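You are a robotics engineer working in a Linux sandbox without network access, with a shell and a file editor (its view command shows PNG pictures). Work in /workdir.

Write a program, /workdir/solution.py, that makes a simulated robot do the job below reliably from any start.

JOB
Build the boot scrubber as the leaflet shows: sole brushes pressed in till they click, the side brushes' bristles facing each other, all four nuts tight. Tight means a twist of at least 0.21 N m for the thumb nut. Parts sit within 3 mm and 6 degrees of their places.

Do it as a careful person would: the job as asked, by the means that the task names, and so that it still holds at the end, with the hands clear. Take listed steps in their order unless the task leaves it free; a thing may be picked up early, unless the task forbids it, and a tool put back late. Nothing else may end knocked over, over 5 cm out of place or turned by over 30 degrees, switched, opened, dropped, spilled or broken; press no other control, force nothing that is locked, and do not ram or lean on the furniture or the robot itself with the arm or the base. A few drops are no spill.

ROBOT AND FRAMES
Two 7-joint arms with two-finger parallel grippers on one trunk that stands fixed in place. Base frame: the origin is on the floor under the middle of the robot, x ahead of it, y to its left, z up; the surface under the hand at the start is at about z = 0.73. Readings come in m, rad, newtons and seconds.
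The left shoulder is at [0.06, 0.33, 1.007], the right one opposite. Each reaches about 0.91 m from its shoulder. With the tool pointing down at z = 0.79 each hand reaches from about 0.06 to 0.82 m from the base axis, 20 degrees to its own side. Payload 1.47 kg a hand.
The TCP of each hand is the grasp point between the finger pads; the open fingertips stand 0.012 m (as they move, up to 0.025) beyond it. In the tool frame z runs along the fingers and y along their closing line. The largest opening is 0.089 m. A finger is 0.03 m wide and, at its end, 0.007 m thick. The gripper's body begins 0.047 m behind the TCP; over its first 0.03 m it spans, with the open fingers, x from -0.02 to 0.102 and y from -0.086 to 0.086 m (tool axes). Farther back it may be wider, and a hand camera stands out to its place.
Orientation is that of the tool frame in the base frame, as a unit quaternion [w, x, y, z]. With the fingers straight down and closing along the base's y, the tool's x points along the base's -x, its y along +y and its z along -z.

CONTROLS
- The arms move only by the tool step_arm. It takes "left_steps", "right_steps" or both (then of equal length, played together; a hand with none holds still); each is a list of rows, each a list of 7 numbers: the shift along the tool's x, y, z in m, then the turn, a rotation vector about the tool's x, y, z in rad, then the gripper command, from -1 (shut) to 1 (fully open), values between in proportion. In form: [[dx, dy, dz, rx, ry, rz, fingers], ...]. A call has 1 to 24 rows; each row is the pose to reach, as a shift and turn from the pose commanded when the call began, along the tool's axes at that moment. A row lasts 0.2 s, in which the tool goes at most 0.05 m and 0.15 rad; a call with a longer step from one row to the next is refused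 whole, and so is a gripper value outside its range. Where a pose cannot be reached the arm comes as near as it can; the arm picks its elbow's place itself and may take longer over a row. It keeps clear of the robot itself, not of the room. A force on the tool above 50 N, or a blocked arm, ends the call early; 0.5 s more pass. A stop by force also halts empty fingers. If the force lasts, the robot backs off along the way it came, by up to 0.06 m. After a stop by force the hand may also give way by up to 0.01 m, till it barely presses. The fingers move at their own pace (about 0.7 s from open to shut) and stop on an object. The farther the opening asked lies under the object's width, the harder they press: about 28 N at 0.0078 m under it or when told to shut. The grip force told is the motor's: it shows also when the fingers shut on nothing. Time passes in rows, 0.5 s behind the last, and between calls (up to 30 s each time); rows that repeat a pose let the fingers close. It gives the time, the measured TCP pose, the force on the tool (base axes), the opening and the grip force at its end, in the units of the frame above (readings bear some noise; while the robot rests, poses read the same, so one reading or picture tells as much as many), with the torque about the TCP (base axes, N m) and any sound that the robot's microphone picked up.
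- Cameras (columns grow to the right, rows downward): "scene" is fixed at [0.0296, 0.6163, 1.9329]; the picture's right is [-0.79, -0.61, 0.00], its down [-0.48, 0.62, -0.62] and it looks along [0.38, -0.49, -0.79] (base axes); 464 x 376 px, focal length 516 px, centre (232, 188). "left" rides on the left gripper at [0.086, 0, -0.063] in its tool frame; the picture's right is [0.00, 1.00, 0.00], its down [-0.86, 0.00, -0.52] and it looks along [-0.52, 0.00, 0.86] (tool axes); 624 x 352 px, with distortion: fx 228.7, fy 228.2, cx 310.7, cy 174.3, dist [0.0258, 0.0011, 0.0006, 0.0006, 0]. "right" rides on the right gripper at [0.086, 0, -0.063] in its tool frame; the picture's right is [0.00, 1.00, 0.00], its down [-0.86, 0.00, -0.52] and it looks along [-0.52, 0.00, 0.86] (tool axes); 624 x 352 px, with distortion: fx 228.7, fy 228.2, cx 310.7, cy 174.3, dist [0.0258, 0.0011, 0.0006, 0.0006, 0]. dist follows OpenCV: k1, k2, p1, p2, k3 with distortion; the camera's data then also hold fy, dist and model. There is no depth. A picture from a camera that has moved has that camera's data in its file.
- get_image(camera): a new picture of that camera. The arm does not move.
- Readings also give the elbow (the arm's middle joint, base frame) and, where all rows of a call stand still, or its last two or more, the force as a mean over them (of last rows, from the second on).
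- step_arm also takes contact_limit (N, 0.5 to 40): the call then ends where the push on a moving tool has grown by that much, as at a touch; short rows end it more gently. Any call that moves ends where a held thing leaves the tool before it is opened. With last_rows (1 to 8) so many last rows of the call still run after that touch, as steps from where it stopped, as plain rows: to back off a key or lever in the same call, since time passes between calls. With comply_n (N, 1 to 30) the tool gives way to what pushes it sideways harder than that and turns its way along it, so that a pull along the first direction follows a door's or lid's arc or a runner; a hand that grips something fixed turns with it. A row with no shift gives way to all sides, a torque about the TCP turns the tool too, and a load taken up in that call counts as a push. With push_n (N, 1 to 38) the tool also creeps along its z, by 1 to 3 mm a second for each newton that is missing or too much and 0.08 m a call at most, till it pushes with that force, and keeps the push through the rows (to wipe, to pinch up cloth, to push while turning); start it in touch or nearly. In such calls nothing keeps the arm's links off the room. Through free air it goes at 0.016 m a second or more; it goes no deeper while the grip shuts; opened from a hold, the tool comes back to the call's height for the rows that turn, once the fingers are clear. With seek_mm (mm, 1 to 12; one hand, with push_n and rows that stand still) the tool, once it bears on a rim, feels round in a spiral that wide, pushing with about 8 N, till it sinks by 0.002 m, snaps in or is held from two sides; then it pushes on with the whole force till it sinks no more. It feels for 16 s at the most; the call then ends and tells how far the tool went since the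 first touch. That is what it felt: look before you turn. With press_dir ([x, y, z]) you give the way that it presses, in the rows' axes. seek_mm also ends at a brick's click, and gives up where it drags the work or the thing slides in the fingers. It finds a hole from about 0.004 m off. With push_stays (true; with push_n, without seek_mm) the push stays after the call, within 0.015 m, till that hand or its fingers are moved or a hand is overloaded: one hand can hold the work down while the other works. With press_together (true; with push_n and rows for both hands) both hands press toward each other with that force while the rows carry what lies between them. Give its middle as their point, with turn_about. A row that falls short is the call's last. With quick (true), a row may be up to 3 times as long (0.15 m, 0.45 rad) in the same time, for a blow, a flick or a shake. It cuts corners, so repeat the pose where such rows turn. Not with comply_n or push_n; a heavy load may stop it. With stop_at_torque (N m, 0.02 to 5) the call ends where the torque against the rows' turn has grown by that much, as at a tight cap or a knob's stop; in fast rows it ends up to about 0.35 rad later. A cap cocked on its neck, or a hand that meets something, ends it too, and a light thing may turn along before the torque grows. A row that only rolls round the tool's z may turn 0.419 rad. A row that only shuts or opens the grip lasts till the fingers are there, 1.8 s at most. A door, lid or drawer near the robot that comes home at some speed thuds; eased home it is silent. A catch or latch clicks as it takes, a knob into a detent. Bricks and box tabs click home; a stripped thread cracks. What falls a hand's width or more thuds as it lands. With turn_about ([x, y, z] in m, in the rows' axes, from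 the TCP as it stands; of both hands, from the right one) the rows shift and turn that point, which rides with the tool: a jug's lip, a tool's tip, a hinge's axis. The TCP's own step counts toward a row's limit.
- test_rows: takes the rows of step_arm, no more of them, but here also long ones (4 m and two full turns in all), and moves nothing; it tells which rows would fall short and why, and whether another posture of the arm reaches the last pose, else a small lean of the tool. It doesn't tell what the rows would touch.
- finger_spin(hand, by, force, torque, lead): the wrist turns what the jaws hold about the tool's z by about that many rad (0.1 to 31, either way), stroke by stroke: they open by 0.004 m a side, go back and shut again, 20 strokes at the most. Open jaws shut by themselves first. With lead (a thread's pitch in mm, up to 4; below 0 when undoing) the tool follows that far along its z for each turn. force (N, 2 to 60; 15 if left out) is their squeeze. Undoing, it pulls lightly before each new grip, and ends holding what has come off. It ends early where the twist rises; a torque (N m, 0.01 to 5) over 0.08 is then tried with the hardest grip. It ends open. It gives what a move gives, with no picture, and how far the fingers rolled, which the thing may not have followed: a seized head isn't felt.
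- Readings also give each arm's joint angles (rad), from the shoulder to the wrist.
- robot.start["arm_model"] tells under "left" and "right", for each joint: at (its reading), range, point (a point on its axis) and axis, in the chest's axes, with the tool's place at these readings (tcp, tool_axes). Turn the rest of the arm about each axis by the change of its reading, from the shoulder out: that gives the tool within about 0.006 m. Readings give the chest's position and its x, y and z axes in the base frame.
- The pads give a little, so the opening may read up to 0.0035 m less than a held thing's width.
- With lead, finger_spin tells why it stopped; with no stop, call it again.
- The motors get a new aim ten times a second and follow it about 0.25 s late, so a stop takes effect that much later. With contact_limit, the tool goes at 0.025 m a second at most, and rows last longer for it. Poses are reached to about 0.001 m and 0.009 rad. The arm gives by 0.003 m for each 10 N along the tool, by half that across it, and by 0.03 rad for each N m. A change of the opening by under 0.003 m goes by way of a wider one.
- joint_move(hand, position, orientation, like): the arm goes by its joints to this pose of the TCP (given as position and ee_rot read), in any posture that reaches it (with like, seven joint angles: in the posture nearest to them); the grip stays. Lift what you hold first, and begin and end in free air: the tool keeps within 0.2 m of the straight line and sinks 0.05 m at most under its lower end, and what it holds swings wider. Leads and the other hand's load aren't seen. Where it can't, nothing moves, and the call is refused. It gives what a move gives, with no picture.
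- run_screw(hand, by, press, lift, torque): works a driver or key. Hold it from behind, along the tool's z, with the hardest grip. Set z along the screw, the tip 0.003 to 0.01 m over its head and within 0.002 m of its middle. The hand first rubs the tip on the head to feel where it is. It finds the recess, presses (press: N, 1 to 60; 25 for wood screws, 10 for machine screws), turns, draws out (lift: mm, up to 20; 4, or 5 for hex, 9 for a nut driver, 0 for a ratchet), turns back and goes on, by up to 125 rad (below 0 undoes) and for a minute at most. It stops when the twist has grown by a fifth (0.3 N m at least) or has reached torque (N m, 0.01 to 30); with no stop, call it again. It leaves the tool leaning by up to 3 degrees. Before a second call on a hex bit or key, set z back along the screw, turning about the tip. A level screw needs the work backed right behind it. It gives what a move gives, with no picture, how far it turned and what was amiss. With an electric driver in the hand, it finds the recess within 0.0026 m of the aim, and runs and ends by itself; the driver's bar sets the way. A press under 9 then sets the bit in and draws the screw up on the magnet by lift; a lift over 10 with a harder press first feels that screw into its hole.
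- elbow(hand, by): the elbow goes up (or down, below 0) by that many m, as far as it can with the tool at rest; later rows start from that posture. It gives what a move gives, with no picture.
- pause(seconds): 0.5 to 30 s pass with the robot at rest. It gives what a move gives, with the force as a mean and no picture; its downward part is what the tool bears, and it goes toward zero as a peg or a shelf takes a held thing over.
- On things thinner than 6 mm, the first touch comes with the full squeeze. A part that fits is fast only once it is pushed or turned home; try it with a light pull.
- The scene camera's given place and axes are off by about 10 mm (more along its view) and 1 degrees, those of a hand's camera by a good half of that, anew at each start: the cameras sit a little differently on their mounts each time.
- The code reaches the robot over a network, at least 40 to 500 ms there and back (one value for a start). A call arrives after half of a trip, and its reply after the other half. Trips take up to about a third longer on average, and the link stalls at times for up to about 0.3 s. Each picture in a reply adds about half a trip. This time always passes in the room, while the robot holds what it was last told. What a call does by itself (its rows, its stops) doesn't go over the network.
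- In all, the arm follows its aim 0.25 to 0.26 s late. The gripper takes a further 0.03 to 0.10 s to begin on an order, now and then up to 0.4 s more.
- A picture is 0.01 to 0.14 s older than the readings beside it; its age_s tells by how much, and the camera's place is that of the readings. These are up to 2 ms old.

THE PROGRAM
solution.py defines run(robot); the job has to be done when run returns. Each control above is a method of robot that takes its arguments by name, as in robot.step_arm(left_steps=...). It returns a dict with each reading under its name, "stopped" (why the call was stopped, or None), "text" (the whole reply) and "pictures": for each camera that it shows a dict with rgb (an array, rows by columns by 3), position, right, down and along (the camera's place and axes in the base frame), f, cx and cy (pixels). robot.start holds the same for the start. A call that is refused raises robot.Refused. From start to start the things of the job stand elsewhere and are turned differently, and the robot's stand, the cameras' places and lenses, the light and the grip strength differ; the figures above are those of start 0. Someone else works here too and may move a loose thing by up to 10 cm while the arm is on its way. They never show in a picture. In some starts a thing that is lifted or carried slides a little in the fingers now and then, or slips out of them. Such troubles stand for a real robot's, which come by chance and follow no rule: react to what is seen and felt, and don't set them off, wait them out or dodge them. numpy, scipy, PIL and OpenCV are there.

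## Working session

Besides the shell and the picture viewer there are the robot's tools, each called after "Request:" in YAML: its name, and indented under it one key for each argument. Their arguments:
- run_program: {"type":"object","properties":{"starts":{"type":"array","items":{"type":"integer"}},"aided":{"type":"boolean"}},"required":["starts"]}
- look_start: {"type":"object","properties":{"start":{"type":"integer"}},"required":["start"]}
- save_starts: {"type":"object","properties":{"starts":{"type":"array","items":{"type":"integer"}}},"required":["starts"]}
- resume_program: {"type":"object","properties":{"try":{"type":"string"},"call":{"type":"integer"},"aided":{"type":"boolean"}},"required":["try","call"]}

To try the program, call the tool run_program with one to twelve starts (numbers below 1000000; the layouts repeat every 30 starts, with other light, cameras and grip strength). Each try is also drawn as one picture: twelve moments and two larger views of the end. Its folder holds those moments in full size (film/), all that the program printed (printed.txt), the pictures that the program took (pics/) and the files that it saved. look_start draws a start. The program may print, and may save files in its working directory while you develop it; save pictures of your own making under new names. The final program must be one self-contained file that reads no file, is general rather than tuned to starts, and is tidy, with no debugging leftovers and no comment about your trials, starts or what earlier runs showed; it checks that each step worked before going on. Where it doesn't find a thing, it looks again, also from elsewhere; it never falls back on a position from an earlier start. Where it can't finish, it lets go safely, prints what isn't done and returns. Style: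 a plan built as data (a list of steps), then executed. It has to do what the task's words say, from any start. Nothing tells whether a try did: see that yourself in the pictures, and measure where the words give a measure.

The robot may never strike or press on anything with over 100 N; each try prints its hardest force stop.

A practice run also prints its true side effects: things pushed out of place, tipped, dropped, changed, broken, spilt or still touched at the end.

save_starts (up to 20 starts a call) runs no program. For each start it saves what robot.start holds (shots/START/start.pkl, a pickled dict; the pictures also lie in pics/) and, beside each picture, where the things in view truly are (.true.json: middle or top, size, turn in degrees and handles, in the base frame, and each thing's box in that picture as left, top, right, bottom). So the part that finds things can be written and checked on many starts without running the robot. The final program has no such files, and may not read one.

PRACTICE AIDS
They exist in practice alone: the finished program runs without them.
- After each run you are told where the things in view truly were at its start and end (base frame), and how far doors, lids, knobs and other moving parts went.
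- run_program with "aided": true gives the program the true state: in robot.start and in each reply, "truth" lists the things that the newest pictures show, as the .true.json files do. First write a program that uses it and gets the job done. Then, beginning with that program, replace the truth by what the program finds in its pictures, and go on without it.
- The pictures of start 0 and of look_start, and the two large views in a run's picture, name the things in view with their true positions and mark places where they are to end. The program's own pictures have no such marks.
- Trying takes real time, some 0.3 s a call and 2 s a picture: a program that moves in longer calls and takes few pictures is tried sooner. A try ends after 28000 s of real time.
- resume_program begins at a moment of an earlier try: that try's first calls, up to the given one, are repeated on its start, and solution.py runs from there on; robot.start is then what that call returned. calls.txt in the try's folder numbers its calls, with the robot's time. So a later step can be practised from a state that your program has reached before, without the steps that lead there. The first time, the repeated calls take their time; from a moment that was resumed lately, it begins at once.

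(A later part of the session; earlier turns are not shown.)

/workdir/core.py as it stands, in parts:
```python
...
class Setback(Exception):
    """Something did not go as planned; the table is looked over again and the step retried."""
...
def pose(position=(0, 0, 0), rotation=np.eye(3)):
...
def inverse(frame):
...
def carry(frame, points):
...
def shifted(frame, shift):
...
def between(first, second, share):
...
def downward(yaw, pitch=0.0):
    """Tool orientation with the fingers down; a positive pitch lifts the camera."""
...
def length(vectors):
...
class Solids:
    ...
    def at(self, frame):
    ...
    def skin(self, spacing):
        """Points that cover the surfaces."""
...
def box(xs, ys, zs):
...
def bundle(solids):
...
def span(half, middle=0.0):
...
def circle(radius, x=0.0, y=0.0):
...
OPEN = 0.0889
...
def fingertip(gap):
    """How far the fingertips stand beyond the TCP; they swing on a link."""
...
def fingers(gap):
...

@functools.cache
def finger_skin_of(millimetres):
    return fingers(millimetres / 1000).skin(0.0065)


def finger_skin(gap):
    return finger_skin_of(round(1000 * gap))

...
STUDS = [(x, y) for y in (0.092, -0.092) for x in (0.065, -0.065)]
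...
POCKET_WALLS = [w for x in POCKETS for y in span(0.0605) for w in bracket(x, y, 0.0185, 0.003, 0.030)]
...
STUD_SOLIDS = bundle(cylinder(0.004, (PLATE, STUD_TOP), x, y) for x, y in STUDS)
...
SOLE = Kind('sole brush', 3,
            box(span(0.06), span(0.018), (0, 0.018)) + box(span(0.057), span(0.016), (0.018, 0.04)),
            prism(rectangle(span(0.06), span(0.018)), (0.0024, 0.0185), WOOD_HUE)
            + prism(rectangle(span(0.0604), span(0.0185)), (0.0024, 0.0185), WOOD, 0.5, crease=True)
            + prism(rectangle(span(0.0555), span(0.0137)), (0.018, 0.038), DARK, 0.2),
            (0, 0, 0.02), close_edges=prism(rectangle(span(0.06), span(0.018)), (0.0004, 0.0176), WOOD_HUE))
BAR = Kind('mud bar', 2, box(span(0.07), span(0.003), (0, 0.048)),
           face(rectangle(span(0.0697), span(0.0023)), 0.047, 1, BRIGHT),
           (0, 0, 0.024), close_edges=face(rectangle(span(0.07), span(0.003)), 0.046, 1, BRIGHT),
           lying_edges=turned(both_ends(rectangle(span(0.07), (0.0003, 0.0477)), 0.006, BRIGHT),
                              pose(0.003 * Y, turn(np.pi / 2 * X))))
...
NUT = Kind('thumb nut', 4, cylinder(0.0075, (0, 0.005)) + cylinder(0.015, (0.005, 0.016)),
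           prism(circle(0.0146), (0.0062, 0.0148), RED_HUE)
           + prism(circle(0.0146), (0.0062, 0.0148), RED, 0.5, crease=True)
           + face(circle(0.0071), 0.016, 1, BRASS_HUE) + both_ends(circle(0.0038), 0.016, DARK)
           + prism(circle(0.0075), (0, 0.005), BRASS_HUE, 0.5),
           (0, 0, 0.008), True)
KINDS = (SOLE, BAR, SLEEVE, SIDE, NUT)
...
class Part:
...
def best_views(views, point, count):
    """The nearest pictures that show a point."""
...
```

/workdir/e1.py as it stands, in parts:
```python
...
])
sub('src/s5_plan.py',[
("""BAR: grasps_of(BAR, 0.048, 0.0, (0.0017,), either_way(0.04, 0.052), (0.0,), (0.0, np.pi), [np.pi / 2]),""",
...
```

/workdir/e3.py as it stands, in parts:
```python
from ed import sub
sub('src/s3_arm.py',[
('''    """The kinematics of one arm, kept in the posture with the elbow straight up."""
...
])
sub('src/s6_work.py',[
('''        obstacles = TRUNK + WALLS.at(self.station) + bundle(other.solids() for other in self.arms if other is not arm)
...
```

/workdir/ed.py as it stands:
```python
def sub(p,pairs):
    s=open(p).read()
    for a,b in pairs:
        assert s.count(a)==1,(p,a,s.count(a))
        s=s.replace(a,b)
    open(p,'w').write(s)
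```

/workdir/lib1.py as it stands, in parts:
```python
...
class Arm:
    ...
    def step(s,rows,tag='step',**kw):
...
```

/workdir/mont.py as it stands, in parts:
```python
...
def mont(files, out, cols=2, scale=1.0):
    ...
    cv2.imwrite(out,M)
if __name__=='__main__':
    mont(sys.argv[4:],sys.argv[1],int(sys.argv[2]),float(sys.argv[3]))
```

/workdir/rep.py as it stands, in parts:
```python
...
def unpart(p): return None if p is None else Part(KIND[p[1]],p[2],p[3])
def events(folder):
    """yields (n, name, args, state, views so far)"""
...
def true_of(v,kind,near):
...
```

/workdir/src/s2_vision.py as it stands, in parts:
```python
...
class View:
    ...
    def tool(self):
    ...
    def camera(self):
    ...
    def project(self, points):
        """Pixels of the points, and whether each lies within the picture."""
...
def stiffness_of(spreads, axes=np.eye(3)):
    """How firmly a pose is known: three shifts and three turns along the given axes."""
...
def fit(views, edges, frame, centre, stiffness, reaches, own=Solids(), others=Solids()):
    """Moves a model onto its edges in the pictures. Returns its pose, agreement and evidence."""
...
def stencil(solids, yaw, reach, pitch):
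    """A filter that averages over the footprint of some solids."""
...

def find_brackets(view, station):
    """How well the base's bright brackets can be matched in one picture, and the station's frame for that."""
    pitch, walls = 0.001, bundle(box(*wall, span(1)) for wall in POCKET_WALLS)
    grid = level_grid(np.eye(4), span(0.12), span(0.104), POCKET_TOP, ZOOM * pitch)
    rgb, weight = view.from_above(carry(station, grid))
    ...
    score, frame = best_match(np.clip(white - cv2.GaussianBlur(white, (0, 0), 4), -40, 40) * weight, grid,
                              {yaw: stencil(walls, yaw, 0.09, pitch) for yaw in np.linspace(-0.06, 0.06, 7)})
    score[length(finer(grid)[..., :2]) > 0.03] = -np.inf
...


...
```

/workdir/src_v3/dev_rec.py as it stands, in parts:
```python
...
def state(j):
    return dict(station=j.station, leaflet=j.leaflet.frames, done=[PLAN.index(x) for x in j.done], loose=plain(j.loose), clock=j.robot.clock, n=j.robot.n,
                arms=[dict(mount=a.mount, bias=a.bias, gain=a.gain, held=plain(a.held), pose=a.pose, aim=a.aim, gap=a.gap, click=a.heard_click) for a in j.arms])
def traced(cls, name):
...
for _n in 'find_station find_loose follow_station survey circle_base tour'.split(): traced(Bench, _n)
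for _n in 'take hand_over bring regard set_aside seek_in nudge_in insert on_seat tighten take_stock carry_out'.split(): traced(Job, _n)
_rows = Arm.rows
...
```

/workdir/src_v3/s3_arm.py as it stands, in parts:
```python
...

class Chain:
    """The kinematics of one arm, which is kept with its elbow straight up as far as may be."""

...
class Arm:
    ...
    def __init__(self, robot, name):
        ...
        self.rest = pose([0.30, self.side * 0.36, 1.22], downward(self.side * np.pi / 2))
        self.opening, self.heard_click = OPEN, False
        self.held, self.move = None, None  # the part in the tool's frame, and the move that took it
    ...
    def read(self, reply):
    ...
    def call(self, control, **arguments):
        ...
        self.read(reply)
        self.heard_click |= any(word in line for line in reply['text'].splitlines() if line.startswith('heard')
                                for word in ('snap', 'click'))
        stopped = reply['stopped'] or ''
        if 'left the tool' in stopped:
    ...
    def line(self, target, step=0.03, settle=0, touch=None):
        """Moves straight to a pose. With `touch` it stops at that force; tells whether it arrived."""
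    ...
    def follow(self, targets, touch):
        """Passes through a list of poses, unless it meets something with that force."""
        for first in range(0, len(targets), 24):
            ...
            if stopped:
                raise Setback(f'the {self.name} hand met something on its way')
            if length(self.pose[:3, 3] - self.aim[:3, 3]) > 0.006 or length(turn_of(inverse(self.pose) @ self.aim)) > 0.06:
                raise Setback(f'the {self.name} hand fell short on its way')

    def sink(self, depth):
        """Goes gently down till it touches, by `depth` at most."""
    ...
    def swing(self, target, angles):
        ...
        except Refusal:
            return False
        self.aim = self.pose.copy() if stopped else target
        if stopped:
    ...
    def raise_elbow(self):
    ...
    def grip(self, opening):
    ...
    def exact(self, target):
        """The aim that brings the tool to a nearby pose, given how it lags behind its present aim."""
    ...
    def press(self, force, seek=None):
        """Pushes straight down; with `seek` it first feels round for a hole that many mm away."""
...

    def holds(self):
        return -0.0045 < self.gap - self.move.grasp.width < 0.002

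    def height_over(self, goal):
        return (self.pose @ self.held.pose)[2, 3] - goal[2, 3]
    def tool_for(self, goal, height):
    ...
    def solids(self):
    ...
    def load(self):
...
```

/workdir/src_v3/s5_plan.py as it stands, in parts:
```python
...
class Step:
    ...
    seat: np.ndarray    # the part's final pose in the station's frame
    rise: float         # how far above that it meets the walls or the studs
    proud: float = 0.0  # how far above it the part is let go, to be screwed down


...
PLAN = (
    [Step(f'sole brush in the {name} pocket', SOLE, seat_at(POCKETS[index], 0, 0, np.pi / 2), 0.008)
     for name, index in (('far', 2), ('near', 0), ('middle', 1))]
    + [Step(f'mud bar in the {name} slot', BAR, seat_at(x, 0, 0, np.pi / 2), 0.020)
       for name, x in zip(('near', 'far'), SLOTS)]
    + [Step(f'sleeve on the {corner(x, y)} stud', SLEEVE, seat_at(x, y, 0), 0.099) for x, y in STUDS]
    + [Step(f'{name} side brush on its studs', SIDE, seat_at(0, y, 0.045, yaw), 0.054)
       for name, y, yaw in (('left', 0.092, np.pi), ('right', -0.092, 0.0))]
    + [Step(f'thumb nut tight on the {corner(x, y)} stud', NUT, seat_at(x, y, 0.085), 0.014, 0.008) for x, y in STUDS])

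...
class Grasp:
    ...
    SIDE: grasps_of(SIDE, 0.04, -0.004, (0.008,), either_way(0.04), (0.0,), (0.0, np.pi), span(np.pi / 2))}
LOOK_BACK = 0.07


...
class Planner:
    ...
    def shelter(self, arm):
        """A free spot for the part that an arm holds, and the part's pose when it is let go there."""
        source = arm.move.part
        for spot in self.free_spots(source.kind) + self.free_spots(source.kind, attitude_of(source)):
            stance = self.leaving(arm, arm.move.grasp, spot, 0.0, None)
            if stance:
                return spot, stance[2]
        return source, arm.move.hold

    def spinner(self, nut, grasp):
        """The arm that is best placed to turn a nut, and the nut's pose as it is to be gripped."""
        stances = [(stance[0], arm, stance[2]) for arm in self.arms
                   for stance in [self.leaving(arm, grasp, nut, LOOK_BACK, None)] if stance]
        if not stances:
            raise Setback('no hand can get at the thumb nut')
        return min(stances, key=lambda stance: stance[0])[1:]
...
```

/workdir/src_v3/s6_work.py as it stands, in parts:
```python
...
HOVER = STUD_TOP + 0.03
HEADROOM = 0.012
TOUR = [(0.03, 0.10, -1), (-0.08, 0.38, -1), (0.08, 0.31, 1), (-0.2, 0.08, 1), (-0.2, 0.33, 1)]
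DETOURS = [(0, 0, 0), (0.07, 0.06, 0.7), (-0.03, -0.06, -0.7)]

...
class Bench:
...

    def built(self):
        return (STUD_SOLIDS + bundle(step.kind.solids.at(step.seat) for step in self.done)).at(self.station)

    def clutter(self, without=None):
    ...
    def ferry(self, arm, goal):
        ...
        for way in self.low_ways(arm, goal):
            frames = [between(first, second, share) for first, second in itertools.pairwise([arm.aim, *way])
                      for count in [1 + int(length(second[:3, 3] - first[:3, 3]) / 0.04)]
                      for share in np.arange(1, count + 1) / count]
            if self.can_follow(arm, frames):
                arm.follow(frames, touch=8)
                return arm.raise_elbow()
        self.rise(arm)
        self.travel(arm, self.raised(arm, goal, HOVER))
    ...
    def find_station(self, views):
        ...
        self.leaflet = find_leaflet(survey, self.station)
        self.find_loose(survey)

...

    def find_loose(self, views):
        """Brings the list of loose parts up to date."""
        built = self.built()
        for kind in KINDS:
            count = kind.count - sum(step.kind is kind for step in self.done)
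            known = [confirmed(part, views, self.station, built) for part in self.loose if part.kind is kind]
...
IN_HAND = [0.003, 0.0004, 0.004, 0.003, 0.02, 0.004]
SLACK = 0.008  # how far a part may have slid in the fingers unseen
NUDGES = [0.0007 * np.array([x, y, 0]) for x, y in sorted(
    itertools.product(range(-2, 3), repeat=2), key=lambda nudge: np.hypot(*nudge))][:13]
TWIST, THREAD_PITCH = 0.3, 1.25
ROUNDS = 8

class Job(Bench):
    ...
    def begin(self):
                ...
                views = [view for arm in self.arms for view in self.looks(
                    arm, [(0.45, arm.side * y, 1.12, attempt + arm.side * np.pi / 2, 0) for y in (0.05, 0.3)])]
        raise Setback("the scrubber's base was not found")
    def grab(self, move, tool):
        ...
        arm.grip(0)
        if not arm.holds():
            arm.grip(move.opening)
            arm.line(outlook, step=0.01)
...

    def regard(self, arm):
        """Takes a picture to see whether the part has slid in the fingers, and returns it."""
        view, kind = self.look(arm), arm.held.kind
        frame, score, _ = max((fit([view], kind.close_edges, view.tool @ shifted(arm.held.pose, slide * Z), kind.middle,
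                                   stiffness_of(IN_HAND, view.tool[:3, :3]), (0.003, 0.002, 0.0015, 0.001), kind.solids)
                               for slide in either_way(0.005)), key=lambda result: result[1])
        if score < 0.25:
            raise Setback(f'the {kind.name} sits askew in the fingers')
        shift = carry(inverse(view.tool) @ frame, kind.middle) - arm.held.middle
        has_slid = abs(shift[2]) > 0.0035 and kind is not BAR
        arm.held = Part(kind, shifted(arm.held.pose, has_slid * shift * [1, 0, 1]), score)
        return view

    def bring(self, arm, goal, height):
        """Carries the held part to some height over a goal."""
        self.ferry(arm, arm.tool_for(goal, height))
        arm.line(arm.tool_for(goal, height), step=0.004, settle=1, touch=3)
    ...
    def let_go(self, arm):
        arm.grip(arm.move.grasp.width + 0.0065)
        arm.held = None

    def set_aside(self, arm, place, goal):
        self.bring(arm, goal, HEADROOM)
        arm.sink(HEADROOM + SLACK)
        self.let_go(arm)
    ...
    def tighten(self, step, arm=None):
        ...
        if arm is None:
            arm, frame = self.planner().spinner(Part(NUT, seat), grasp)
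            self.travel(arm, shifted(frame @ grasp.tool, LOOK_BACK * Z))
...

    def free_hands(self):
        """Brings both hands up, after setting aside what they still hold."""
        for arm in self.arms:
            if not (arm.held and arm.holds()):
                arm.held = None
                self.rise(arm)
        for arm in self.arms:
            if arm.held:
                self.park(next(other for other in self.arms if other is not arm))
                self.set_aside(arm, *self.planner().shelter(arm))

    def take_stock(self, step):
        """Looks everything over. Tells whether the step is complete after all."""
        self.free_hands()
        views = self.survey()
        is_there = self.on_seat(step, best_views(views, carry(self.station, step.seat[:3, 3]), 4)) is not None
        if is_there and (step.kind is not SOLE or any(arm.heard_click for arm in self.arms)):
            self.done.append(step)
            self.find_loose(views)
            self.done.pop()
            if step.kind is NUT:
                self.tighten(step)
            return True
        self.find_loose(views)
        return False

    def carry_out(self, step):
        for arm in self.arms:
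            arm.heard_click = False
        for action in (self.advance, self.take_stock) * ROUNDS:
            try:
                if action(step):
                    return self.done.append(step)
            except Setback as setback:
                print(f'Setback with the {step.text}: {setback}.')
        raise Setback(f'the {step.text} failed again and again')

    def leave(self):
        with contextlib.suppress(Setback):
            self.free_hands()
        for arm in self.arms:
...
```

```bash
cd /workdir; export OMP_NUM_THREADS=1 OPENBLAS_NUM_THREADS=1; kill -- -$(cat /tmp/bash_jobs.1000/6a6093cb998f/pid); python - <<'E'
from ed import sub
sub('src/s2_vision.py',[
('''def find_brackets(view, station):''','''@functools.cache
def bracket_stencils(pitch):
    walls = bundle(box(*wall, span(1)) for wall in POCKET_WALLS)
    return {yaw: stencil(walls, yaw, 0.09, pitch) for yaw in np.linspace(-0.06, 0.06, 7)}


def find_brackets(view, station):'''),
('''    pitch, walls = 0.001, bundle(box(*wall, span(1)) for wall in POCKET_WALLS)
''','''    pitch = 0.001
'''),
('''                              {yaw: stencil(walls, yaw, 0.09, pitch) for yaw in np.linspace(-0.06, 0.06, 7)})''',
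 '''                              bracket_stencils(pitch))'''),
])
sub('src/s3_arm.py',[
('self.opening, self.heard_click = OPEN, False','self.opening, self.sounds = OPEN, set()'),
('''        self.heard_click |= any(word in line for line in reply['text'].splitlines() if line.startswith('heard')
                                for word in ('snap', 'click'))
''','''        self.sounds |= {word for line in reply['text'].splitlines() if line.startswith('heard')
                        for word in line.replace(',', ' ').split()}
'''),
('''        """Passes through a list of poses, unless it meets something with that force."""''',
 '''        """Passes through a list of poses, unless it meets something with that force. Tells whether it arrived."""'''),
('''                raise Setback(f'the {self.name} hand met something on its way')
''','''                return False
'''),
('''                raise Setback(f'the {self.name} hand fell short on its way')
''','''                raise Setback(f'the {self.name} hand fell short on its way')
        return True
'''),
('''    def holds(self):
        return''','''    def is_empty(self):
        return self.gap < 0.003

    def holds_squarely(self):
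        return'''),
('''    def height_over(self, goal):''','''    def has_clicked(self):
        return bool(self.sounds & {'snap', 'click'})

    def height_over(self, goal):'''),
])
sub('src/s5_plan.py',[
('''    rise: float         # how far above that it meets the walls or the studs
''','''    rise: float         # how far above that it meets the walls or the studs
    past: float         # how far above it, at most, the part is past every rim on which it could catch
'''),
('np.pi / 2), 0.008)','np.pi / 2), 0.008, 0.005)'),
('np.pi / 2), 0.020)','np.pi / 2), 0.020, 0.015)'),
('''seat_at(x, y, 0), 0.099) for''','''seat_at(x, y, 0), 0.099, 0.07) for'''),
('yaw), 0.054)','yaw), 0.054, 0.03)'),
('''seat_at(x, y, 0.085), 0.014, 0.008) for x, y in STUDS])''','''seat_at(x, y, 0.085), 0.014, 0.0115, 0.008)
       for x, y in STUDS])'''),
])
E
cat src/dev_topple.py; cat fake.py | head -80
```

```text
def dump_part(j, kind, tilt, pitch=None, avoid=()):
    P = j.planner(); keep = GRASPS[kind]
    if pitch is not None: GRASPS[kind] = [g for g in keep if g.pitch == pitch]
    try:
        spots = [s for s in P.free_spots(kind) if carry(inverse(j.station), s.middle)[0] > -0.14]
        spots.sort(key=lambda s: -min(0.06, clearance(P.obstacles() + bundle(avoid), carry(s.pose, kind.skin))))
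        m = next((m for s in spots for p in j.loose if p.kind is kind for m in [P.move(p, s, 0.0, False, p)] if m), None)
    finally: GRASPS[kind] = keep
    if not m: print('no move', kind.name); return
    j.take(m); arm = m.arm
    goal = m.goal @ pose(kind.middle) @ spin(tilt) @ pose(-kind.middle)
    j.ferry(arm, arm.tool_for(goal, 0.0)); arm.grip(m.grasp.width + 0.03); arm.held = None
    j.rise(arm)
    avoid.append(m.place.solids.grown(0.03))
def close_ups(j, truth):
    for t in truth:
        c = np.array(t['centre']); arm = j.arms[int(c[1] < j.station[1, 3])]
        for yaw in (0.3, 2.0):
            with contextlib.suppress(Setback):
                f = pose(c + 0.1 * Z, downward(yaw * arm.side)); j.travel(arm, j.raised(arm, f, HOVER)); arm.line(shifted(arm.aim, (f[2, 3] - arm.aim[2, 3]) * Z), settle=2); j.look(arm); j.rise(arm)
def all_truth(j, k):
    T = {}
    for name, kw, rep, t in j.robot.log[k:]:
        for x in rep.get('truth') or []: T[x['name'], tuple(np.round(x['centre'], 2))] = x
    return list(T.values())
def _run(robot):
    j = Job(robot); j.begin(); avoid = []
    for kind, tilt, pitch in ((BAR, 0.45 * X, 0), (BAR, -0.45 * X, 0), (SLEEVE, 0.8 * Y, 0), (SLEEVE, -0.6 * Y, 0), (NUT, -1.8 * Y, 0.8), (SOLE, 0.95 * X, 0), (SIDE, 0.9 * X, 0)):
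        try: dump_part(j, kind, tilt, pitch, avoid)
        except Setback as e:
            print(kind.name, e)
            for a in j.arms: a.held = None; a.grip(OPEN); j.rise(a)
    k = len(robot.log); j.survey(); j.survey()
    T = [t for t in all_truth(j, k) if t['tilt'] > 30 and 'leaf' not in t['name']]
    print([(t['name'], t['centre'], t['yaw'], t['tilt'], t['size']) for t in T])
    close_ups(j, T)
    robot.note('>mark', [], state(j))
    bars = [t for t in T if t['name'] == 'mud bar']
    for t, step in zip(bars, PLAN[3:5]):
        yaw = np.radians(t['yaw'] + (90 if t['size'][1] > t['size'][0] else 0))
        j.loose.append(Part(BAR, pose(t['centre'], turn(yaw * Z) @ turn(np.pi / 2 * X)) @ pose(-BAR.middle)))
    refit = Part.refit
    Part.refit = lambda p, *a: Part(p.kind, p.pose, 1.0) if p.tilt > 1 else refit(p, *a)
    for step in PLAN[3:5]:
        try: print(j.advance(step)); j.done.append(step)
        except Setback as e: print('bar', e)
    j.leave()
"""kinematic stand-in for the robot: checks plans and routes offline"""
from off import *
import core
from truth import truth,base,start
from t_plan import parts_of
import sys
def loose_solve(chain,target,angles):
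    angles=angles.copy()
    for _ in range(60):
        frame,points,axes=chain.forward(angles)
        error=np.r_[target[:3,3]-frame[:3,3],.3*turn_of(target[:3,:3]@frame[:3,:3].T)]
        if length(error)<2e-4: return angles,((angles>chain.limits[:,0])&(angles<chain.limits[:,1])).all()
        J=np.r_[np.cross(axes,frame[:3,3]-points).T,.3*axes.T]
        st=J.T@np.linalg.solve(J@J.T+1e-4*np.eye(6),error); angles+=st*min(1,.3/np.abs(st).max())
    return angles,False
class Fake:
    class Refused(Exception): pass
    def __init__(s,n):
        s.start=start(n); s.rep=dict(s.start,text='',stopped=None); s.notes=[]; s.track=[]; s.swings=0
    def put(s,name,T,angles):
        x,y,z,w=Rotation.from_matrix(T[:3,:3]).as_quat()
        s.rep.update({name+'_position':T[:3,3].copy(),name+'_ee_rot':[w,x,y,z],name+'_joint angles':angles})
    def joint_move(s,hand,position,orientation,like):
        w,x,y,z=orientation; s.swings+=1; s.put(hand,pose(position,Rotation.from_quat([x,y,z,w]).as_matrix()),np.array(like)); return s.rep
    def elbow(s,hand,by):
        arm=s.job.arms[hand=='right']; a=arm.angles.copy(); s.elbows=getattr(s,'elbows',0)+1
        while abs(a[2])>.01:
            b=a.copy(); b[2]-=np.clip(a[2],-.05,.05); b=arm.chain.approach(b,arm.pose,False)
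            if b is None or arm.chain.room(b)<0 or abs(b-a).max()>.8: s.notes.append('elbow%.1f'%a[2]); break
            a=b
        s.put(hand,arm.pose,a); return s.rep
    def step_arm(s,left_steps=None,right_steps=None,**k):
        name='left' if left_steps else 'right'; rows=left_steps or right_steps; arm=s.job.arms[name=='right']; a=arm.angles
        for r in rows:
            T=arm.aim@pose(r[:3],turn(r[3:6])); a,ok=loose_solve(arm.chain,T,a)
            s.track.append(T)
            if not ok: s.notes.append('short:'+s.doing+str(a.round(1))); break
        s.put(name,T,a); gap=(rows[-1][6]+1)/2*OPEN
        s.rep[name+'_finger_gap']=max(gap,arm.move.grasp.width) if arm.move and gap<.001 else gap
        return s.rep
Part.refit=lambda p,*a:Part(p.kind,p.pose,1.0)
core.bluntness=lambda *a:1.0
class FJ(Job):
    def look(s,arm): return None
    def regard(s,arm,*a): return None
    def follow_station(s,v): pass
    def take(s,m):
        s.robot.width=m.grasp.width; s.robot.doing=m.part.kind.name; s.out.append('%s%s%.1f%s'%(m.part.kind.name[:2],m.arm.name[0].upper(),m.cost,'' if m.is_final else '>')); return Job.take(s,m)
    def seek_in(s,arm,goal): arm.line(arm.tool_for(goal,0)); return True
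    nudge_in=seek_in
    def hand_over(s,g,m): s.robot.width=m.grasp.width; s.out.append('HAND'); return Job.hand_over(s,g,m)
    def ferry(s,arm,goal):
        k=s.robot.swings; s.robot.track=[]; Job.ferry(s,arm,goal); s.tracks.append([carry(T,arm.held.middle) for T in s.robot.track])
        if s.robot.swings>k: s.out.append('HIGH')
    def on_seat(s,*a): return 0
    def tighten(s,step,arm=None): s.rise(arm)
def layout(n,seed):
    rng=np.random.default_rng(seed); S=pose(base(n)); loose=parts_of(n)
    if seed: loose=[Part(p.kind,twisted(p.pose,np.r_[rng.normal(0,.0007,2),0,0,0,rng.normal(0,.01)],p.middle)) for p in loose]
    from t_plan import LF
    K={13:(.769,.035,-84),14:(.756,-.006,-97),15:(.819,.015,-89),16:(.861,-.022,-90),19:(.821,-.105,-103),21:(.745,.044,-85),23:(.78,-.005,-90),25:(.92,.044,-92),28:(.82,-.072,-100)}
    if n in LF: return S,loose,LEAFLET.at(S@leaflet_frame(*LF[n]))
    if n in K:
        yaw=np.radians(K[n][2]+90); return S,loose,LEAFLET.at(leaflet_frame(*(K[n][:2]-.092*np.array([np.cos(yaw),np.sin(yaw)])),yaw))
    while True:
        L=LEAFLET.at(S@leaflet_frame(rng.uniform(.186,.218),rng.uniform(-.07,.07),rng.uniform(-.15,.18)))
        if min(clearance(L,carry(p.pose,p.kind.skin)) for p in loose)>.02: return S,loose,L
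def trial(n,seed,cls=FJ):
    r=Fake(n); j=cls(r); r.job=j; j.out=[]; j.tracks=[]; r.width=0; r.doing='tour'; t=time.time()
    j.station,j.loose,j.leaflet=layout(n,seed)
    for a in j.arms:
        j.circle_base(a); j.tour(a)
    try:
        for step in PLAN:
            for _ in range(4):
                if j.advance(step): j.done.append(step); break
            else: j.out.append('LOOP'); break
        j.leave()
    except Setback as e: j.out.append('FAIL(%s)'%e)
    j.summary='%d/%d %s %s sw%d el%d %.0fs'%(n,seed,' '.join(j.out).replace('> ','>'),set(r.notes) or '',r.swings,getattr(r,'elbows',0),time.time()-t)
```

```bash
cd /workdir; export OMP_NUM_THREADS=1 OPENBLAS_NUM_THREADS=1; python - <<'E'
from ed import sub
sub('src/s6_work.py',[
("HEADROOM = 0.012\n","HEADROOM = 0.012\nSLIDE = 0.015  # how far a part may slide down in the fingers at a time\n"),
('''            frames = [between(first, second, share) for first, second in itertools.pairwise([arm.aim, *way])
                      for count in [1 + int(length(second[:3, 3] - first[:3, 3]) / 0.04)]
                      for share in np.arange(1, count + 1) / count]
            if self.can_follow(arm, frames):
                arm.follow(frames, touch=8)
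                return arm.raise_elbow()
''','''            frames = [between(first, second, share) for first, second in itertools.pairwise(way)
                      for count in [1 + int(length(second[:3, 3] - first[:3, 3]) / 0.04)]
                      for share in np.arange(1, count + 1) / count]
            if self.can_follow(arm, [way[0]] + frames):
                if arm.line(way[0], step=0.008, touch=15) and arm.follow(frames, touch=8):
                    return arm.raise_elbow()
                arm.held = Part(arm.held.kind, shifted(arm.held.pose, -SLIDE * arm.pose[2, :3]))
                raise Setback(f'the {arm.held.kind.name} met something on its way and may have slid')
'''),
('''SLACK = 0.008  # how far a part may have slid in the fingers unseen
NUDGES = [0.0007 * np.array([x, y, 0]) for x, y in sorted(
    itertools.product(range(-2, 3), repeat=2), key=lambda nudge: np.hypot(*nudge))][:13]
''',''),
('ROUNDS = 8','ROUNDS = 16'),
('''        if not arm.holds():
            arm.grip(move.opening)''','''        if not arm.holds_squarely():
            arm.grip(move.opening)'''),
('''        if not arm.holds():
            raise Setback(f'the {arm.held.kind.name} is no longer in the fingers')''','''        if arm.is_empty():
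            raise Setback(f'the {arm.held.kind.name} is no longer in the fingers')'''),
('''        if score < 0.25:
            raise Setback(f'the {kind.name} sits askew''','''        if score < 0.25 or not arm.holds_squarely():
            raise Setback(f'the {kind.name} sits askew'''),
('''        arm.grip(arm.move.grasp.width + 0.0065)
        arm.held = None
''','''        arm.grip(max(arm.move.grasp.width, arm.gap) + 0.0065)
        arm.aim, arm.held = arm.pose.copy(), None
'''),
('arm.sink(HEADROOM + SLACK)','arm.sink(HEADROOM + 3 * SLIDE)'),
])
s=open('src/s6_work.py').read()
a=s.index('    def seek_in('); b=s.index('    def on_seat(')
s=s[:a]+'''    def click_in(self, arm, step, goal):
        """Lowers a sole brush and presses it into its pocket. Tells whether it clicked."""
        for reach in (3, 3, 5):
            arm.sink(arm.height_over(goal) + 0.008)
            if not arm.has_clicked():
                arm.press(20, seek=reach)
            if not arm.has_clicked() and arm.height_over(goal) < step.past:
                arm.press(28)
            if arm.has_clicked():
                return True
            arm.line(shifted(arm.aim, 0.003 * Z), step=0.003)
        return False

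    def slide_in(self, arm, step, goal):
        """Lowers a part, the robot feeling round for the way wherever it catches. Tells whether it went in."""
        for reach in (3, 3, 3, 5):
            arm.sink(arm.height_over(goal) + 0.008)
            if step.kind is NUT or arm.height_over(goal) > step.past:
                arm.press(5 if step.kind.is_round else 3, seek=reach)
            if arm.height_over(goal) + step.proud < step.past:
                if arm.height_over(goal) > 0.001 and step.kind is not NUT:
                    arm.press(8)
                return True
            arm.line(shifted(arm.aim, 0.002 * Z), step=0.003)
        return False

    def insert(self, arm, step, goal):
        goal, above = inverse(self.station) @ goal, step.rise - step.proud + HEADROOM
        self.bring(arm, self.station @ goal, above)
        arm.sounds -= CLICKS
        for _ in range(2):
            self.follow_station([self.regard(arm)])
            arm.line(arm.tool_for(self.station @ goal, above), step=0.002, touch=3)
            arm.line(arm.exact(arm.tool_for(self.station @ goal, above - 0.005)), step=0.0015, touch=3)
            if (self.click_in if step.kind is SOLE else self.slide_in)(arm, step, self.station @ goal):
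                return self.let_go(arm)
            arm.line(shifted(arm.aim, (above - arm.height_over(self.station @ goal)) * Z), step=0.004, settle=1)
        raise Setback(f'the {step.kind.name} does not go in')

'''+s[b:]
a=s.index('    def free_hands('); b=s.index('    def leave(')
s=s[:a]+'''    def free_hands(self):
        """Brings both hands up, after setting aside what they still hold."""
        for arm in self.arms:
            if arm.is_empty() or not arm.held:
                arm.held = None
                self.rise(arm)
        for arm in self.arms:
            if arm.held:
                self.park(next(other for other in self.arms if other is not arm))
                self.set_aside(arm, *self.planner().shelter(arm))

    def take_stock(self, step):
        """Looks everything over. Tells whether the step is complete after all."""
        self.free_hands()
        views = self.survey()
        is_there = self.on_seat(step, best_views(views, carry(self.station, step.seat[:3, 3]), 4)) is not None
        self.find_loose(views, self.done + [step] * is_there)
        if is_there and step.kind is NUT:
            self.tighten(step)
        return is_there

    def press_home(self, step):
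        """Presses on a sole brush in its pocket with shut fingers."""
        arm, frame = self.planner().handiest(Part(SOLE, self.station @ step.seat), PRESS)
        self.travel(arm, self.raised(arm, frame @ PRESS.tool, HOVER))
        arm.grip(0)
        arm.line(frame @ PRESS.tool, step=0.005, touch=6)
        arm.sink(0.012)
        arm.press(25)
        self.rise(arm)

    def secure_soles(self, step):
        """Presses the sole brushes again if one did not click, or if a catch was heard to let go."""
        if any('pop' in arm.sounds for arm in self.arms) or (
                step.kind is SOLE and not any(arm.has_clicked() for arm in self.arms)):
            for fitted in self.done + [step]:
                if fitted.kind is SOLE:
                    self.press_home(fitted)
        for arm in self.arms:
            arm.sounds.clear()

    def carry_out(self, step):
        is_known = True
        for _ in range(ROUNDS):
            try:
                if (self.advance if is_known else self.take_stock)(step):
                    self.secure_soles(step)
                    return self.done.append(step)
                is_known = not is_known
            except Setback as setback:
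                print(f'Setback with the {step.text}: {setback}.')
                is_known = False
        raise Setback(f'the {step.text} failed again and again')

'''+s[b:]
open('src/s6_work.py','w').write(s)
sub('src/s6_work.py',[
('self.planner().spinner(Part(NUT, seat), grasp)','self.planner().handiest(Part(NUT, seat), grasp)'),
('''    def built(self):
        return (STUD_SOLIDS + bundle(step.kind.solids.at(step.seat) for step in self.done)).at(self.station)
''','''    def built(self, steps=None):
        return (STUD_SOLIDS + bundle(step.kind.solids.at(step.seat) for step in steps or self.done)).at(self.station)
'''),
('''    def find_loose(self, views):
        """Brings the list of loose parts up to date."""
        built = self.built()
        for kind in KINDS:
            count = kind.count - sum(step.kind is kind for step in self.done)''','''    def find_loose(self, views, fitted):
        """Brings the list of loose parts up to date, given the steps whose parts are fitted."""
        built = self.built(fitted)
        for kind in KINDS:
            count = kind.count - sum(step.kind is kind for step in fitted)'''),
('self.find_loose(survey)','self.find_loose(survey, [])'),
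('(0.45, arm.side * y, 1.12, attempt + arm.side * np.pi / 2, 0) for y in (0.05, 0.3)','(0.5, arm.side * y, 1.12, 0.3 * attempt - arm.side * np.pi / 2, 0) for y in (0.0, 0.2)'),
])
sub('src/s3_arm.py',[("self.sounds & {'snap', 'click'}","self.sounds & CLICKS"),
("class Chain:\n","CLICKS = {'snap', 'click'}\n\n\nclass Chain:\n")])
sub('src/s5_plan.py',[
('''    def spinner(self, nut, grasp):
        """The arm that is best placed to turn a nut, and the nut's pose as it is to be gripped."""''','''    def handiest(self, part, grasp):
        """The arm that is best placed to work on a fitted part, and the part's pose to which the grasp refers."""'''),
('self.leaving(arm, grasp, nut, LOOK_BACK, None)','self.leaving(arm, grasp, part, LOOK_BACK, None)'),
("raise Setback('no hand can get at the thumb nut')","raise Setback(f'no hand can get at the {part.kind.name}')"),
('LOOK_BACK = 0.07\n','''# Shut fingers just over a sole brush's bristles.
PRESS = Grasp(pose((0.046 + fingertip(0.0)) * Z, downward(0.0)), 0.0, 0.0, 0.0, True)
LOOK_BACK = 0.07
'''),
('''        source = arm.move.part
        for spot in self.free_spots(source.kind) + self.free_spots(source.kind, attitude_of(source)):
            stance = self.leaving(arm, arm.move.grasp, spot, 0.0, None)
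            if stance:
                return spot, stance[2]
''','''        source = arm.move.part
        for attitude in (np.eye(3), attitude_of(source)):
            for spot in sorted(self.free_spots(source.kind, attitude), key=lambda spot: length(spot.middle - arm.pose[:3, 3])):
                stance = self.leaving(arm, arm.move.grasp, spot, 0.0, None)
                if stance:
                    return spot, stance[2]
'''),
])
sub('src/dev_rec.py',[('click=a.heard_click','click=a.has_clicked()'),('seek_in nudge_in','click_in slide_in press_home')])
sub('fake.py',[('''    def seek_in(s,arm,goal): arm.line(arm.tool_for(goal,0)); return True
    nudge_in=seek_in''','''    def click_in(s,arm,step,goal): arm.line(arm.tool_for(goal,0)); return True
    slide_in=click_in''')])
E
python build.py; cat > t_reg2.py <<'E'
from rep import *
import sys,collections
R=collections.defaultdict(list)
for f in sorted(glob.glob('runs/013_*'))+['runs/014_start27']:
    ev,views,arms=events(f); first=None
    for n,name,args,st,k in ev:
        if name=='<take': first=[unpart(a['held']) for a in st['arms'] if a['held']][0]
        if name in('<regard','!regard'):
            v=views[k-1]; kind=first.kind; t=true_of(v,kind,carry(v.tool,first.middle))
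            if t is None: continue
            true=carry(inverse(v.read),t['centre'])-first.middle; res=[]
            for d,s in [(Z,0)]+[(d,s) for d in (Z,-v.tool[2,:3]) for s in (-.005,.005,.01,.015)]:
                fr,sc,ev_=fit([v],kind.close_edges,v.tool@shifted(first.pose,s*d),kind.middle,stiffness_of(IN_HAND,v.tool[:3,:3]),(.003,.002,.0015,.001),kind.solids)
                res.append((s,sc,carry(inverse(v.tool)@fr,kind.middle)-first.middle))
            R[kind.name].append((f[5:],n,true,res,-v.tool[2,:3]))
pickle.dump(R,open('/tmp/reg.pkl','wb'))
E
python t_reg2.py; cat > t_reg3.py <<'E'
import pickle,numpy as np
R=pickle.load(open('/tmp/reg.pkl','rb')); np.set_printoptions(suppress=True,precision=1)
for k,L in R.items():
    E=[]
    for f,n,true,res,g in L:
        s,sc,sh=max(res,key=lambda r:r[1]-4*abs(r[0])); e=(sh-true)*1e3; E.append(e)
        if abs(e[2])>2.5 or abs(true[2])>.0075 or sc<.3: print('  ',k,f,n,'true',true*1e3,'est',sh*1e3,'%.2f (zero %.2f)'%(sc,res[0][1]),g)
    print(k,len(L),'mean',np.mean(E,0),'sd',np.std(E,0))
E
python t_reg3.py
```

```text
   sole brush 013_start13 74 true [-2.4  0.1  5.6] est [-0.8  0.1 -4.4] 0.57 (zero 0.49) [-0.1  0.   1. ]
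   sole brush 013_start13 95 true [-1.3 -0.4  0.6] est [ 0.8 -0.  -2.4] 0.62 (zero 0.62) [-0. -0.  1.]
   sole brush 013_start15 128 true [ 45.6   0.5 -14.5] est [-2.  -0.1 14.9] 0.36 (zero 0.16) [-0.1  0.   1. ]
   sole brush 013_start16 55 true [-0.6  0.2  0.7] est [-0.3 -0.3 -3.1] 0.83 (zero 0.83) [-0.1  0.   1. ]
   sole brush 013_start23 76 true [-0.9 -0.1 -0. ] est [-1.   0.2  3.9] 0.66 (zero 0.57) [-0.2  0.   1. ]
   sole brush 013_start32 73 true [-0.9 -0.  -0.1] est [ 0.2  0.  -3.7] 0.54 (zero 0.46) [-0.1 -0.   1. ]
   sole brush 013_start34 54 true [-0.2  0.2  0.1] est [-0.2 -0.  -3.1] 0.62 (zero 0.62) [-0.2 -0.   1. ]
   sole brush 013_start40 85 true [-1.4 -0.2 -0.1] est [-0.4 -0.2 -4.1] 0.64 (zero 0.52) [-0.1  0.   1. ]
   sole brush 013_start52 77 true [-0.4 -0.3  0.7] est [ 0.1  0.1 -5.5] 0.70 (zero 0.65) [-0.2 -0.   1. ]
   sole brush 013_start6 76 true [-0.9 -0.3  0.8] est [-3.  -0.2 13.1] 0.63 (zero 0.47) [-0.1 -0.   1. ]
sole brush 35 mean [-0.9 -0.1 -0.6] sd [8.  0.3 6. ]
   mud bar 013_start13 138 true [-0.3 -0.1  6. ] est [0.3 0.1 2.9] 0.82 (zero 0.82) [-0. -0.  1.]
   mud bar 013_start16 140 true [ 0.4 -0.  -0.2] est [-3.3  0.1 18. ] 0.81 (zero 0.67) [-0.2 -0.   1. ]
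   mud bar 013_start23 171 true [-0.8  0.5 -0.8] est [-2.8 -0.7  7.9] 0.70 (zero 0.65) [-0. -0.  1.]
   mud bar 013_start40 167 true [-0.5 -0.6  0.2] est [-2.8  0.2 11.1] 0.78 (zero 0.62) [ 0. -0.  1.]
   mud bar 013_start52 115 true [-0.4  0.3  0.7] est [ 0.3  0.2 -2.1] 0.83 (zero 0.83) [-0.  0.  1.]
   mud bar 013_start55 145 true [-0.7 -0.   0.2] est [-3.3  0.4 16.8] 0.72 (zero 0.65) [-0.  0.  1.]
   mud bar 013_start59 183 true [-0.3 -0.  12.7] est [-0.1  0.1  9.9] 0.83 (zero 0.80) [0. 0. 1.]
   mud bar 013_start59 256 true [-0.6 -0.4 12.1] est [-0.1  0.1  9.6] 0.83 (zero 0.79) [0. 0. 1.]
   mud bar 013_start6 117 true [-0.3 -0.1 11.5] est [-0.2  0.1  8.8] 0.58 (zero 0.48) [ 0. -0.  1.]
   mud bar 013_start6 190 true [-0.3 -0.1 11.5] est [-0.4  0.1  9.3] 0.58 (zero 0.54) [-0.  0.  1.]
   mud bar 013_start6 331 true [-0.4 -0.3  0.1] est [-3.  -0.1 11.9] 0.72 (zero 0.50) [ 0. -0.  1.]
   mud bar 014_start27 110 true [-0.  -0.4  6.4] est [ 0.1 -0.1  2.9] 0.63 (zero 0.63) [0. 0. 1.]
   mud bar 014_start27 142 true [-0.2  0.3  6.8] est [ 0.  -0.1  3.1] 0.64 (zero 0.64) [-0.  0.  1.]
   mud bar 014_start27 174 true [-0.6  0.4  6.1] est [-0.1 -0.1  3. ] 0.63 (zero 0.63) [-0. -0.  1.]
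   mud bar 014_start27 190 true [-0.5  0.5  6.4] est [ 0.  -0.1  2.6] 0.69 (zero 0.69) [-0.  0.  1.]
   mud bar 014_start27 206 true [-1.1  0.5  7.4] est [ 0.6 -0.1  4.5] 0.61 (zero 0.61) [-0.  0.  1.]
   mud bar 014_start27 222 true [-0.9 -0.5  6.5] est [ 0.1 -0.1  3.2] 0.66 (zero 0.66) [-0. -0.  1.]
mud bar 34 mean [-0.  -0.   0.3] sd [1.2 0.4 5.6]
   sleeve 013_start34 230 true [-0.   0.1  0.1] est [ 2.4 -0.1 -2.6] 0.69 (zero 0.66) [0. 0. 1.]
   sleeve 013_start57 156 true [-0.4  0.2  0.2] est [ 2.4 -0.1 -2.6] 0.71 (zero 0.69) [-0.  0.  1.]
   sleeve 013_start59 521 true [-1.  -0.4  0.3] est [ 2.9 -0.3 -2.7] 0.59 (zero 0.57) [-0.2  0.   1. ]
   sleeve 013_start6 456 true [-1.1 -0.8 -0. ] est [-0.5 -0.   3.9] 0.10 (zero 0.00) [0.5 0.  0.9]
sleeve 41 mean [ 1.  -0.  -0.7] sd [1.1 0.4 1.1]
   side brush 014_start27 327 true [-2.2 -0.2 11.6] est [-2.  -0.1 12. ] 0.80 (zero 0.51) [-0. -0.  1.]
   side brush 014_start27 334 true [-3.4  0.2 10.8] est [-2.4 -0.3 11.5] 0.78 (zero 0.38) [-0. -0.  1.]
   side brush 014_start27 341 true [-2.6  0.5 11.4] est [-2.5 -0.2 11.6] 0.75 (zero 0.38) [ 0. -0.  1.]
   side brush 014_start27 348 true [-2.6 -0.3 11.4] est [-2.5 -0.2 11.6] 0.80 (zero 0.52) [ 0. -0.  1.]
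side brush 31 mean [ 0.  -0.   0.4] sd [0.4 0.4 0.4]
thumb nut 40 mean [-0.7 -0.   0.5] sd [1.  0.3 0.9]
```

```bash
cd /workdir; export OMP_NUM_THREADS=1 OPENBLAS_NUM_THREADS=1; cat > t_reg4.py <<'E'
from rep import *
import collections
R=collections.defaultdict(list)
for f in ['runs/013_start6','runs/013_start23','runs/011_start11','runs/011_start6','runs/013_start59']:
    ev,views,arms=events(f); first=None
    for n,name,args,st,k in ev:
        if name=='<take': first=[unpart(a['held']) for a in st['arms'] if a['held']][0]
        if name in('<regard','!regard'):
            v=views[k-1]; kind=first.kind
            fr,sc,e=fit([v],kind.close_edges,v.tool@first.pose,kind.middle,stiffness_of(IN_HAND,v.tool[:3,:3]),(.003,.002,.0015,.001),kind.solids)
            R[kind.name].append('%.1f:%.2f/%.0f'%(v.tool[2,0],sc,e))
for k in R: print(k,' '.join(sorted(R[k])))
E
python t_reg4.py
```

```text
sole brush -0.0:0.54/32 -0.0:0.57/22 -0.0:0.58/22 -0.0:0.61/22 -0.0:0.67/22 0.1:0.47/20 0.1:0.53/21 0.1:0.57/20 0.1:0.57/32 0.1:0.65/21 0.1:0.66/19 0.1:0.68/19 0.1:0.69/19 0.1:0.74/18 0.2:0.57/31
mud bar -0.0:0.48/30 -0.0:0.50/28 -0.0:0.65/32 -0.0:0.69/32 -0.0:0.79/34 -0.0:0.80/28 -0.0:0.80/32 -0.0:0.93/32 0.0:0.50/28 0.0:0.54/30 0.0:0.59/28 0.0:0.65/30 0.0:0.74/30 0.0:0.86/31
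sleeve -0.0:0.56/28 -0.0:0.64/30 -0.0:0.65/28 -0.0:0.67/28 -0.0:0.70/28 -0.0:0.72/28 -0.5:0.00/0 0.0:0.57/28 0.0:0.61/28 0.0:0.66/28 0.0:0.71/30 0.0:0.76/29 0.2:0.57/30 0.2:0.61/28 0.2:0.65/28 0.2:0.65/28 0.2:0.66/28 0.2:0.67/28 0.2:0.68/28 0.2:0.73/28 0.3:0.69/28 0.8:0.68/28
side brush -0.0:0.70/103 -0.0:0.77/151 0.0:0.51/65 0.0:0.55/66 0.0:0.63/68 0.0:0.68/101 0.0:0.74/141 0.0:0.77/144 0.0:0.78/151 0.0:0.80/149
thumb nut -0.0:0.39/58 -0.0:0.39/60 -0.0:0.42/58 -0.0:0.55/60 -0.0:0.56/60 -0.0:0.57/60 -0.0:0.58/60 -0.0:0.59/60 -0.0:0.66/60 -0.0:0.68/60 0.0:0.46/58 0.0:0.46/60 0.0:0.58/60 0.0:0.60/60 0.0:0.60/60 0.0:0.61/60 0.0:0.62/60 0.0:0.66/60 0.0:0.68/58
```

```bash
cd /workdir; export OMP_NUM_THREADS=1 OPENBLAS_NUM_THREADS=1; python - <<'E'
from ed import sub
s=open('src/s6_work.py').read()
a=s.index('    def regard('); b=s.index('    def bring(')
s=s[:a]+'''    def regard(self, arm):
        """Takes a picture to see whether the part has slid in the fingers, and returns it."""
        view, kind = self.look(arm), arm.held.kind
        stiffness = stiffness_of(IN_HAND, view.tool[:3, :3])
        frame, score, evidence = max(
            (fit([view], kind.close_edges, shifted(view.tool @ arm.held.pose, -slide * Z), kind.middle, stiffness,
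                 (0.003, 0.002, 0.0015, 0.001), kind.solids) for slide in np.arange(-0.005, SLIDE + 0.001, 0.005)),
            key=lambda result: result[1])
        if not arm.holds_squarely() or (score < 0.25 and evidence > 10):
            raise Setback(f'the {kind.name} sits askew in the fingers')
        shift = carry(inverse(view.tool) @ frame, kind.middle) - arm.held.middle
        if abs(shift[2]) > 0.0035 and score > 0.4 and kind not in (SOLE, BAR):  # those show their depth too poorly
            arm.held = Part(kind, shifted(arm.held.pose, shift * [1, 0, 1]), score)
        return view

'''+s[b:]
open('src/s6_work.py','w').write(s)
E
cat > crops.py <<'E'
"""crops.py run from to x y z [n]: zoomed crops round a point"""
from rep import *
import sys
def crops(V,p,n=8,half=.1,size=300,items=None):
    out=[]
    for v in best_views(V,p,n):
        u=v.project(p[None])[0][0]; r=half*228/length(v.camera[:3,3]-p); k=size/2/r
        M=np.array([[k,0,size/2-k*u[0]],[0,k,size/2-k*u[1]]])
        im=cv2.warpAffine(np.clip(v.rgb,0,255).astype('u1'),M,(size,size),flags=cv2.INTER_CUBIC)
        for part,col in items or []:
            for q in v.project(carry(part.pose,part.kind.solids.skin(.012)))[0]: cv2.circle(im,tuple(np.round(M@[*q,1]).astype(int).tolist()),1,col,-1)
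        cv2.putText(im,str(v.n),(3,15),0,.5,(255,255,0),1); out.append(im)
    return out
if __name__=='__main__':
    ev,views,arms=events('runs/'+sys.argv[1]); a,b=map(int,sys.argv[2:4]); p=np.array(list(map(float,sys.argv[4:7])))
    mont(crops([v for v in views if a<=v.n<=b],p,int(sys.argv[7]) if len(sys.argv)>7 else 10),'v/a.png',5,1)
E
cat mont.py; python crops.py 013_start55 196 400 .707 -.139 .764 10
```

```text
import sys, cv2, numpy as np
def mont(files, out, cols=2, scale=1.0):
    ims=[cv2.imread(f) if isinstance(f,str) else f for f in files]
    ims=[cv2.resize(i,None,fx=scale,fy=scale,interpolation=cv2.INTER_CUBIC) for i in ims]
    h=max(i.shape[0] for i in ims); w=max(i.shape[1] for i in ims)
    rows=(len(ims)+cols-1)//cols
    M=np.zeros((rows*h,cols*w,3),np.uint8)
    for k,i in enumerate(ims):
        M[(k//cols)*h:(k//cols)*h+i.shape[0],(k%cols)*w:(k%cols)*w+i.shape[1]]=i
    cv2.imwrite(out,M)
if __name__=='__main__':
    mont(sys.argv[4:],sys.argv[1],int(sys.argv[2]),float(sys.argv[3]))
```

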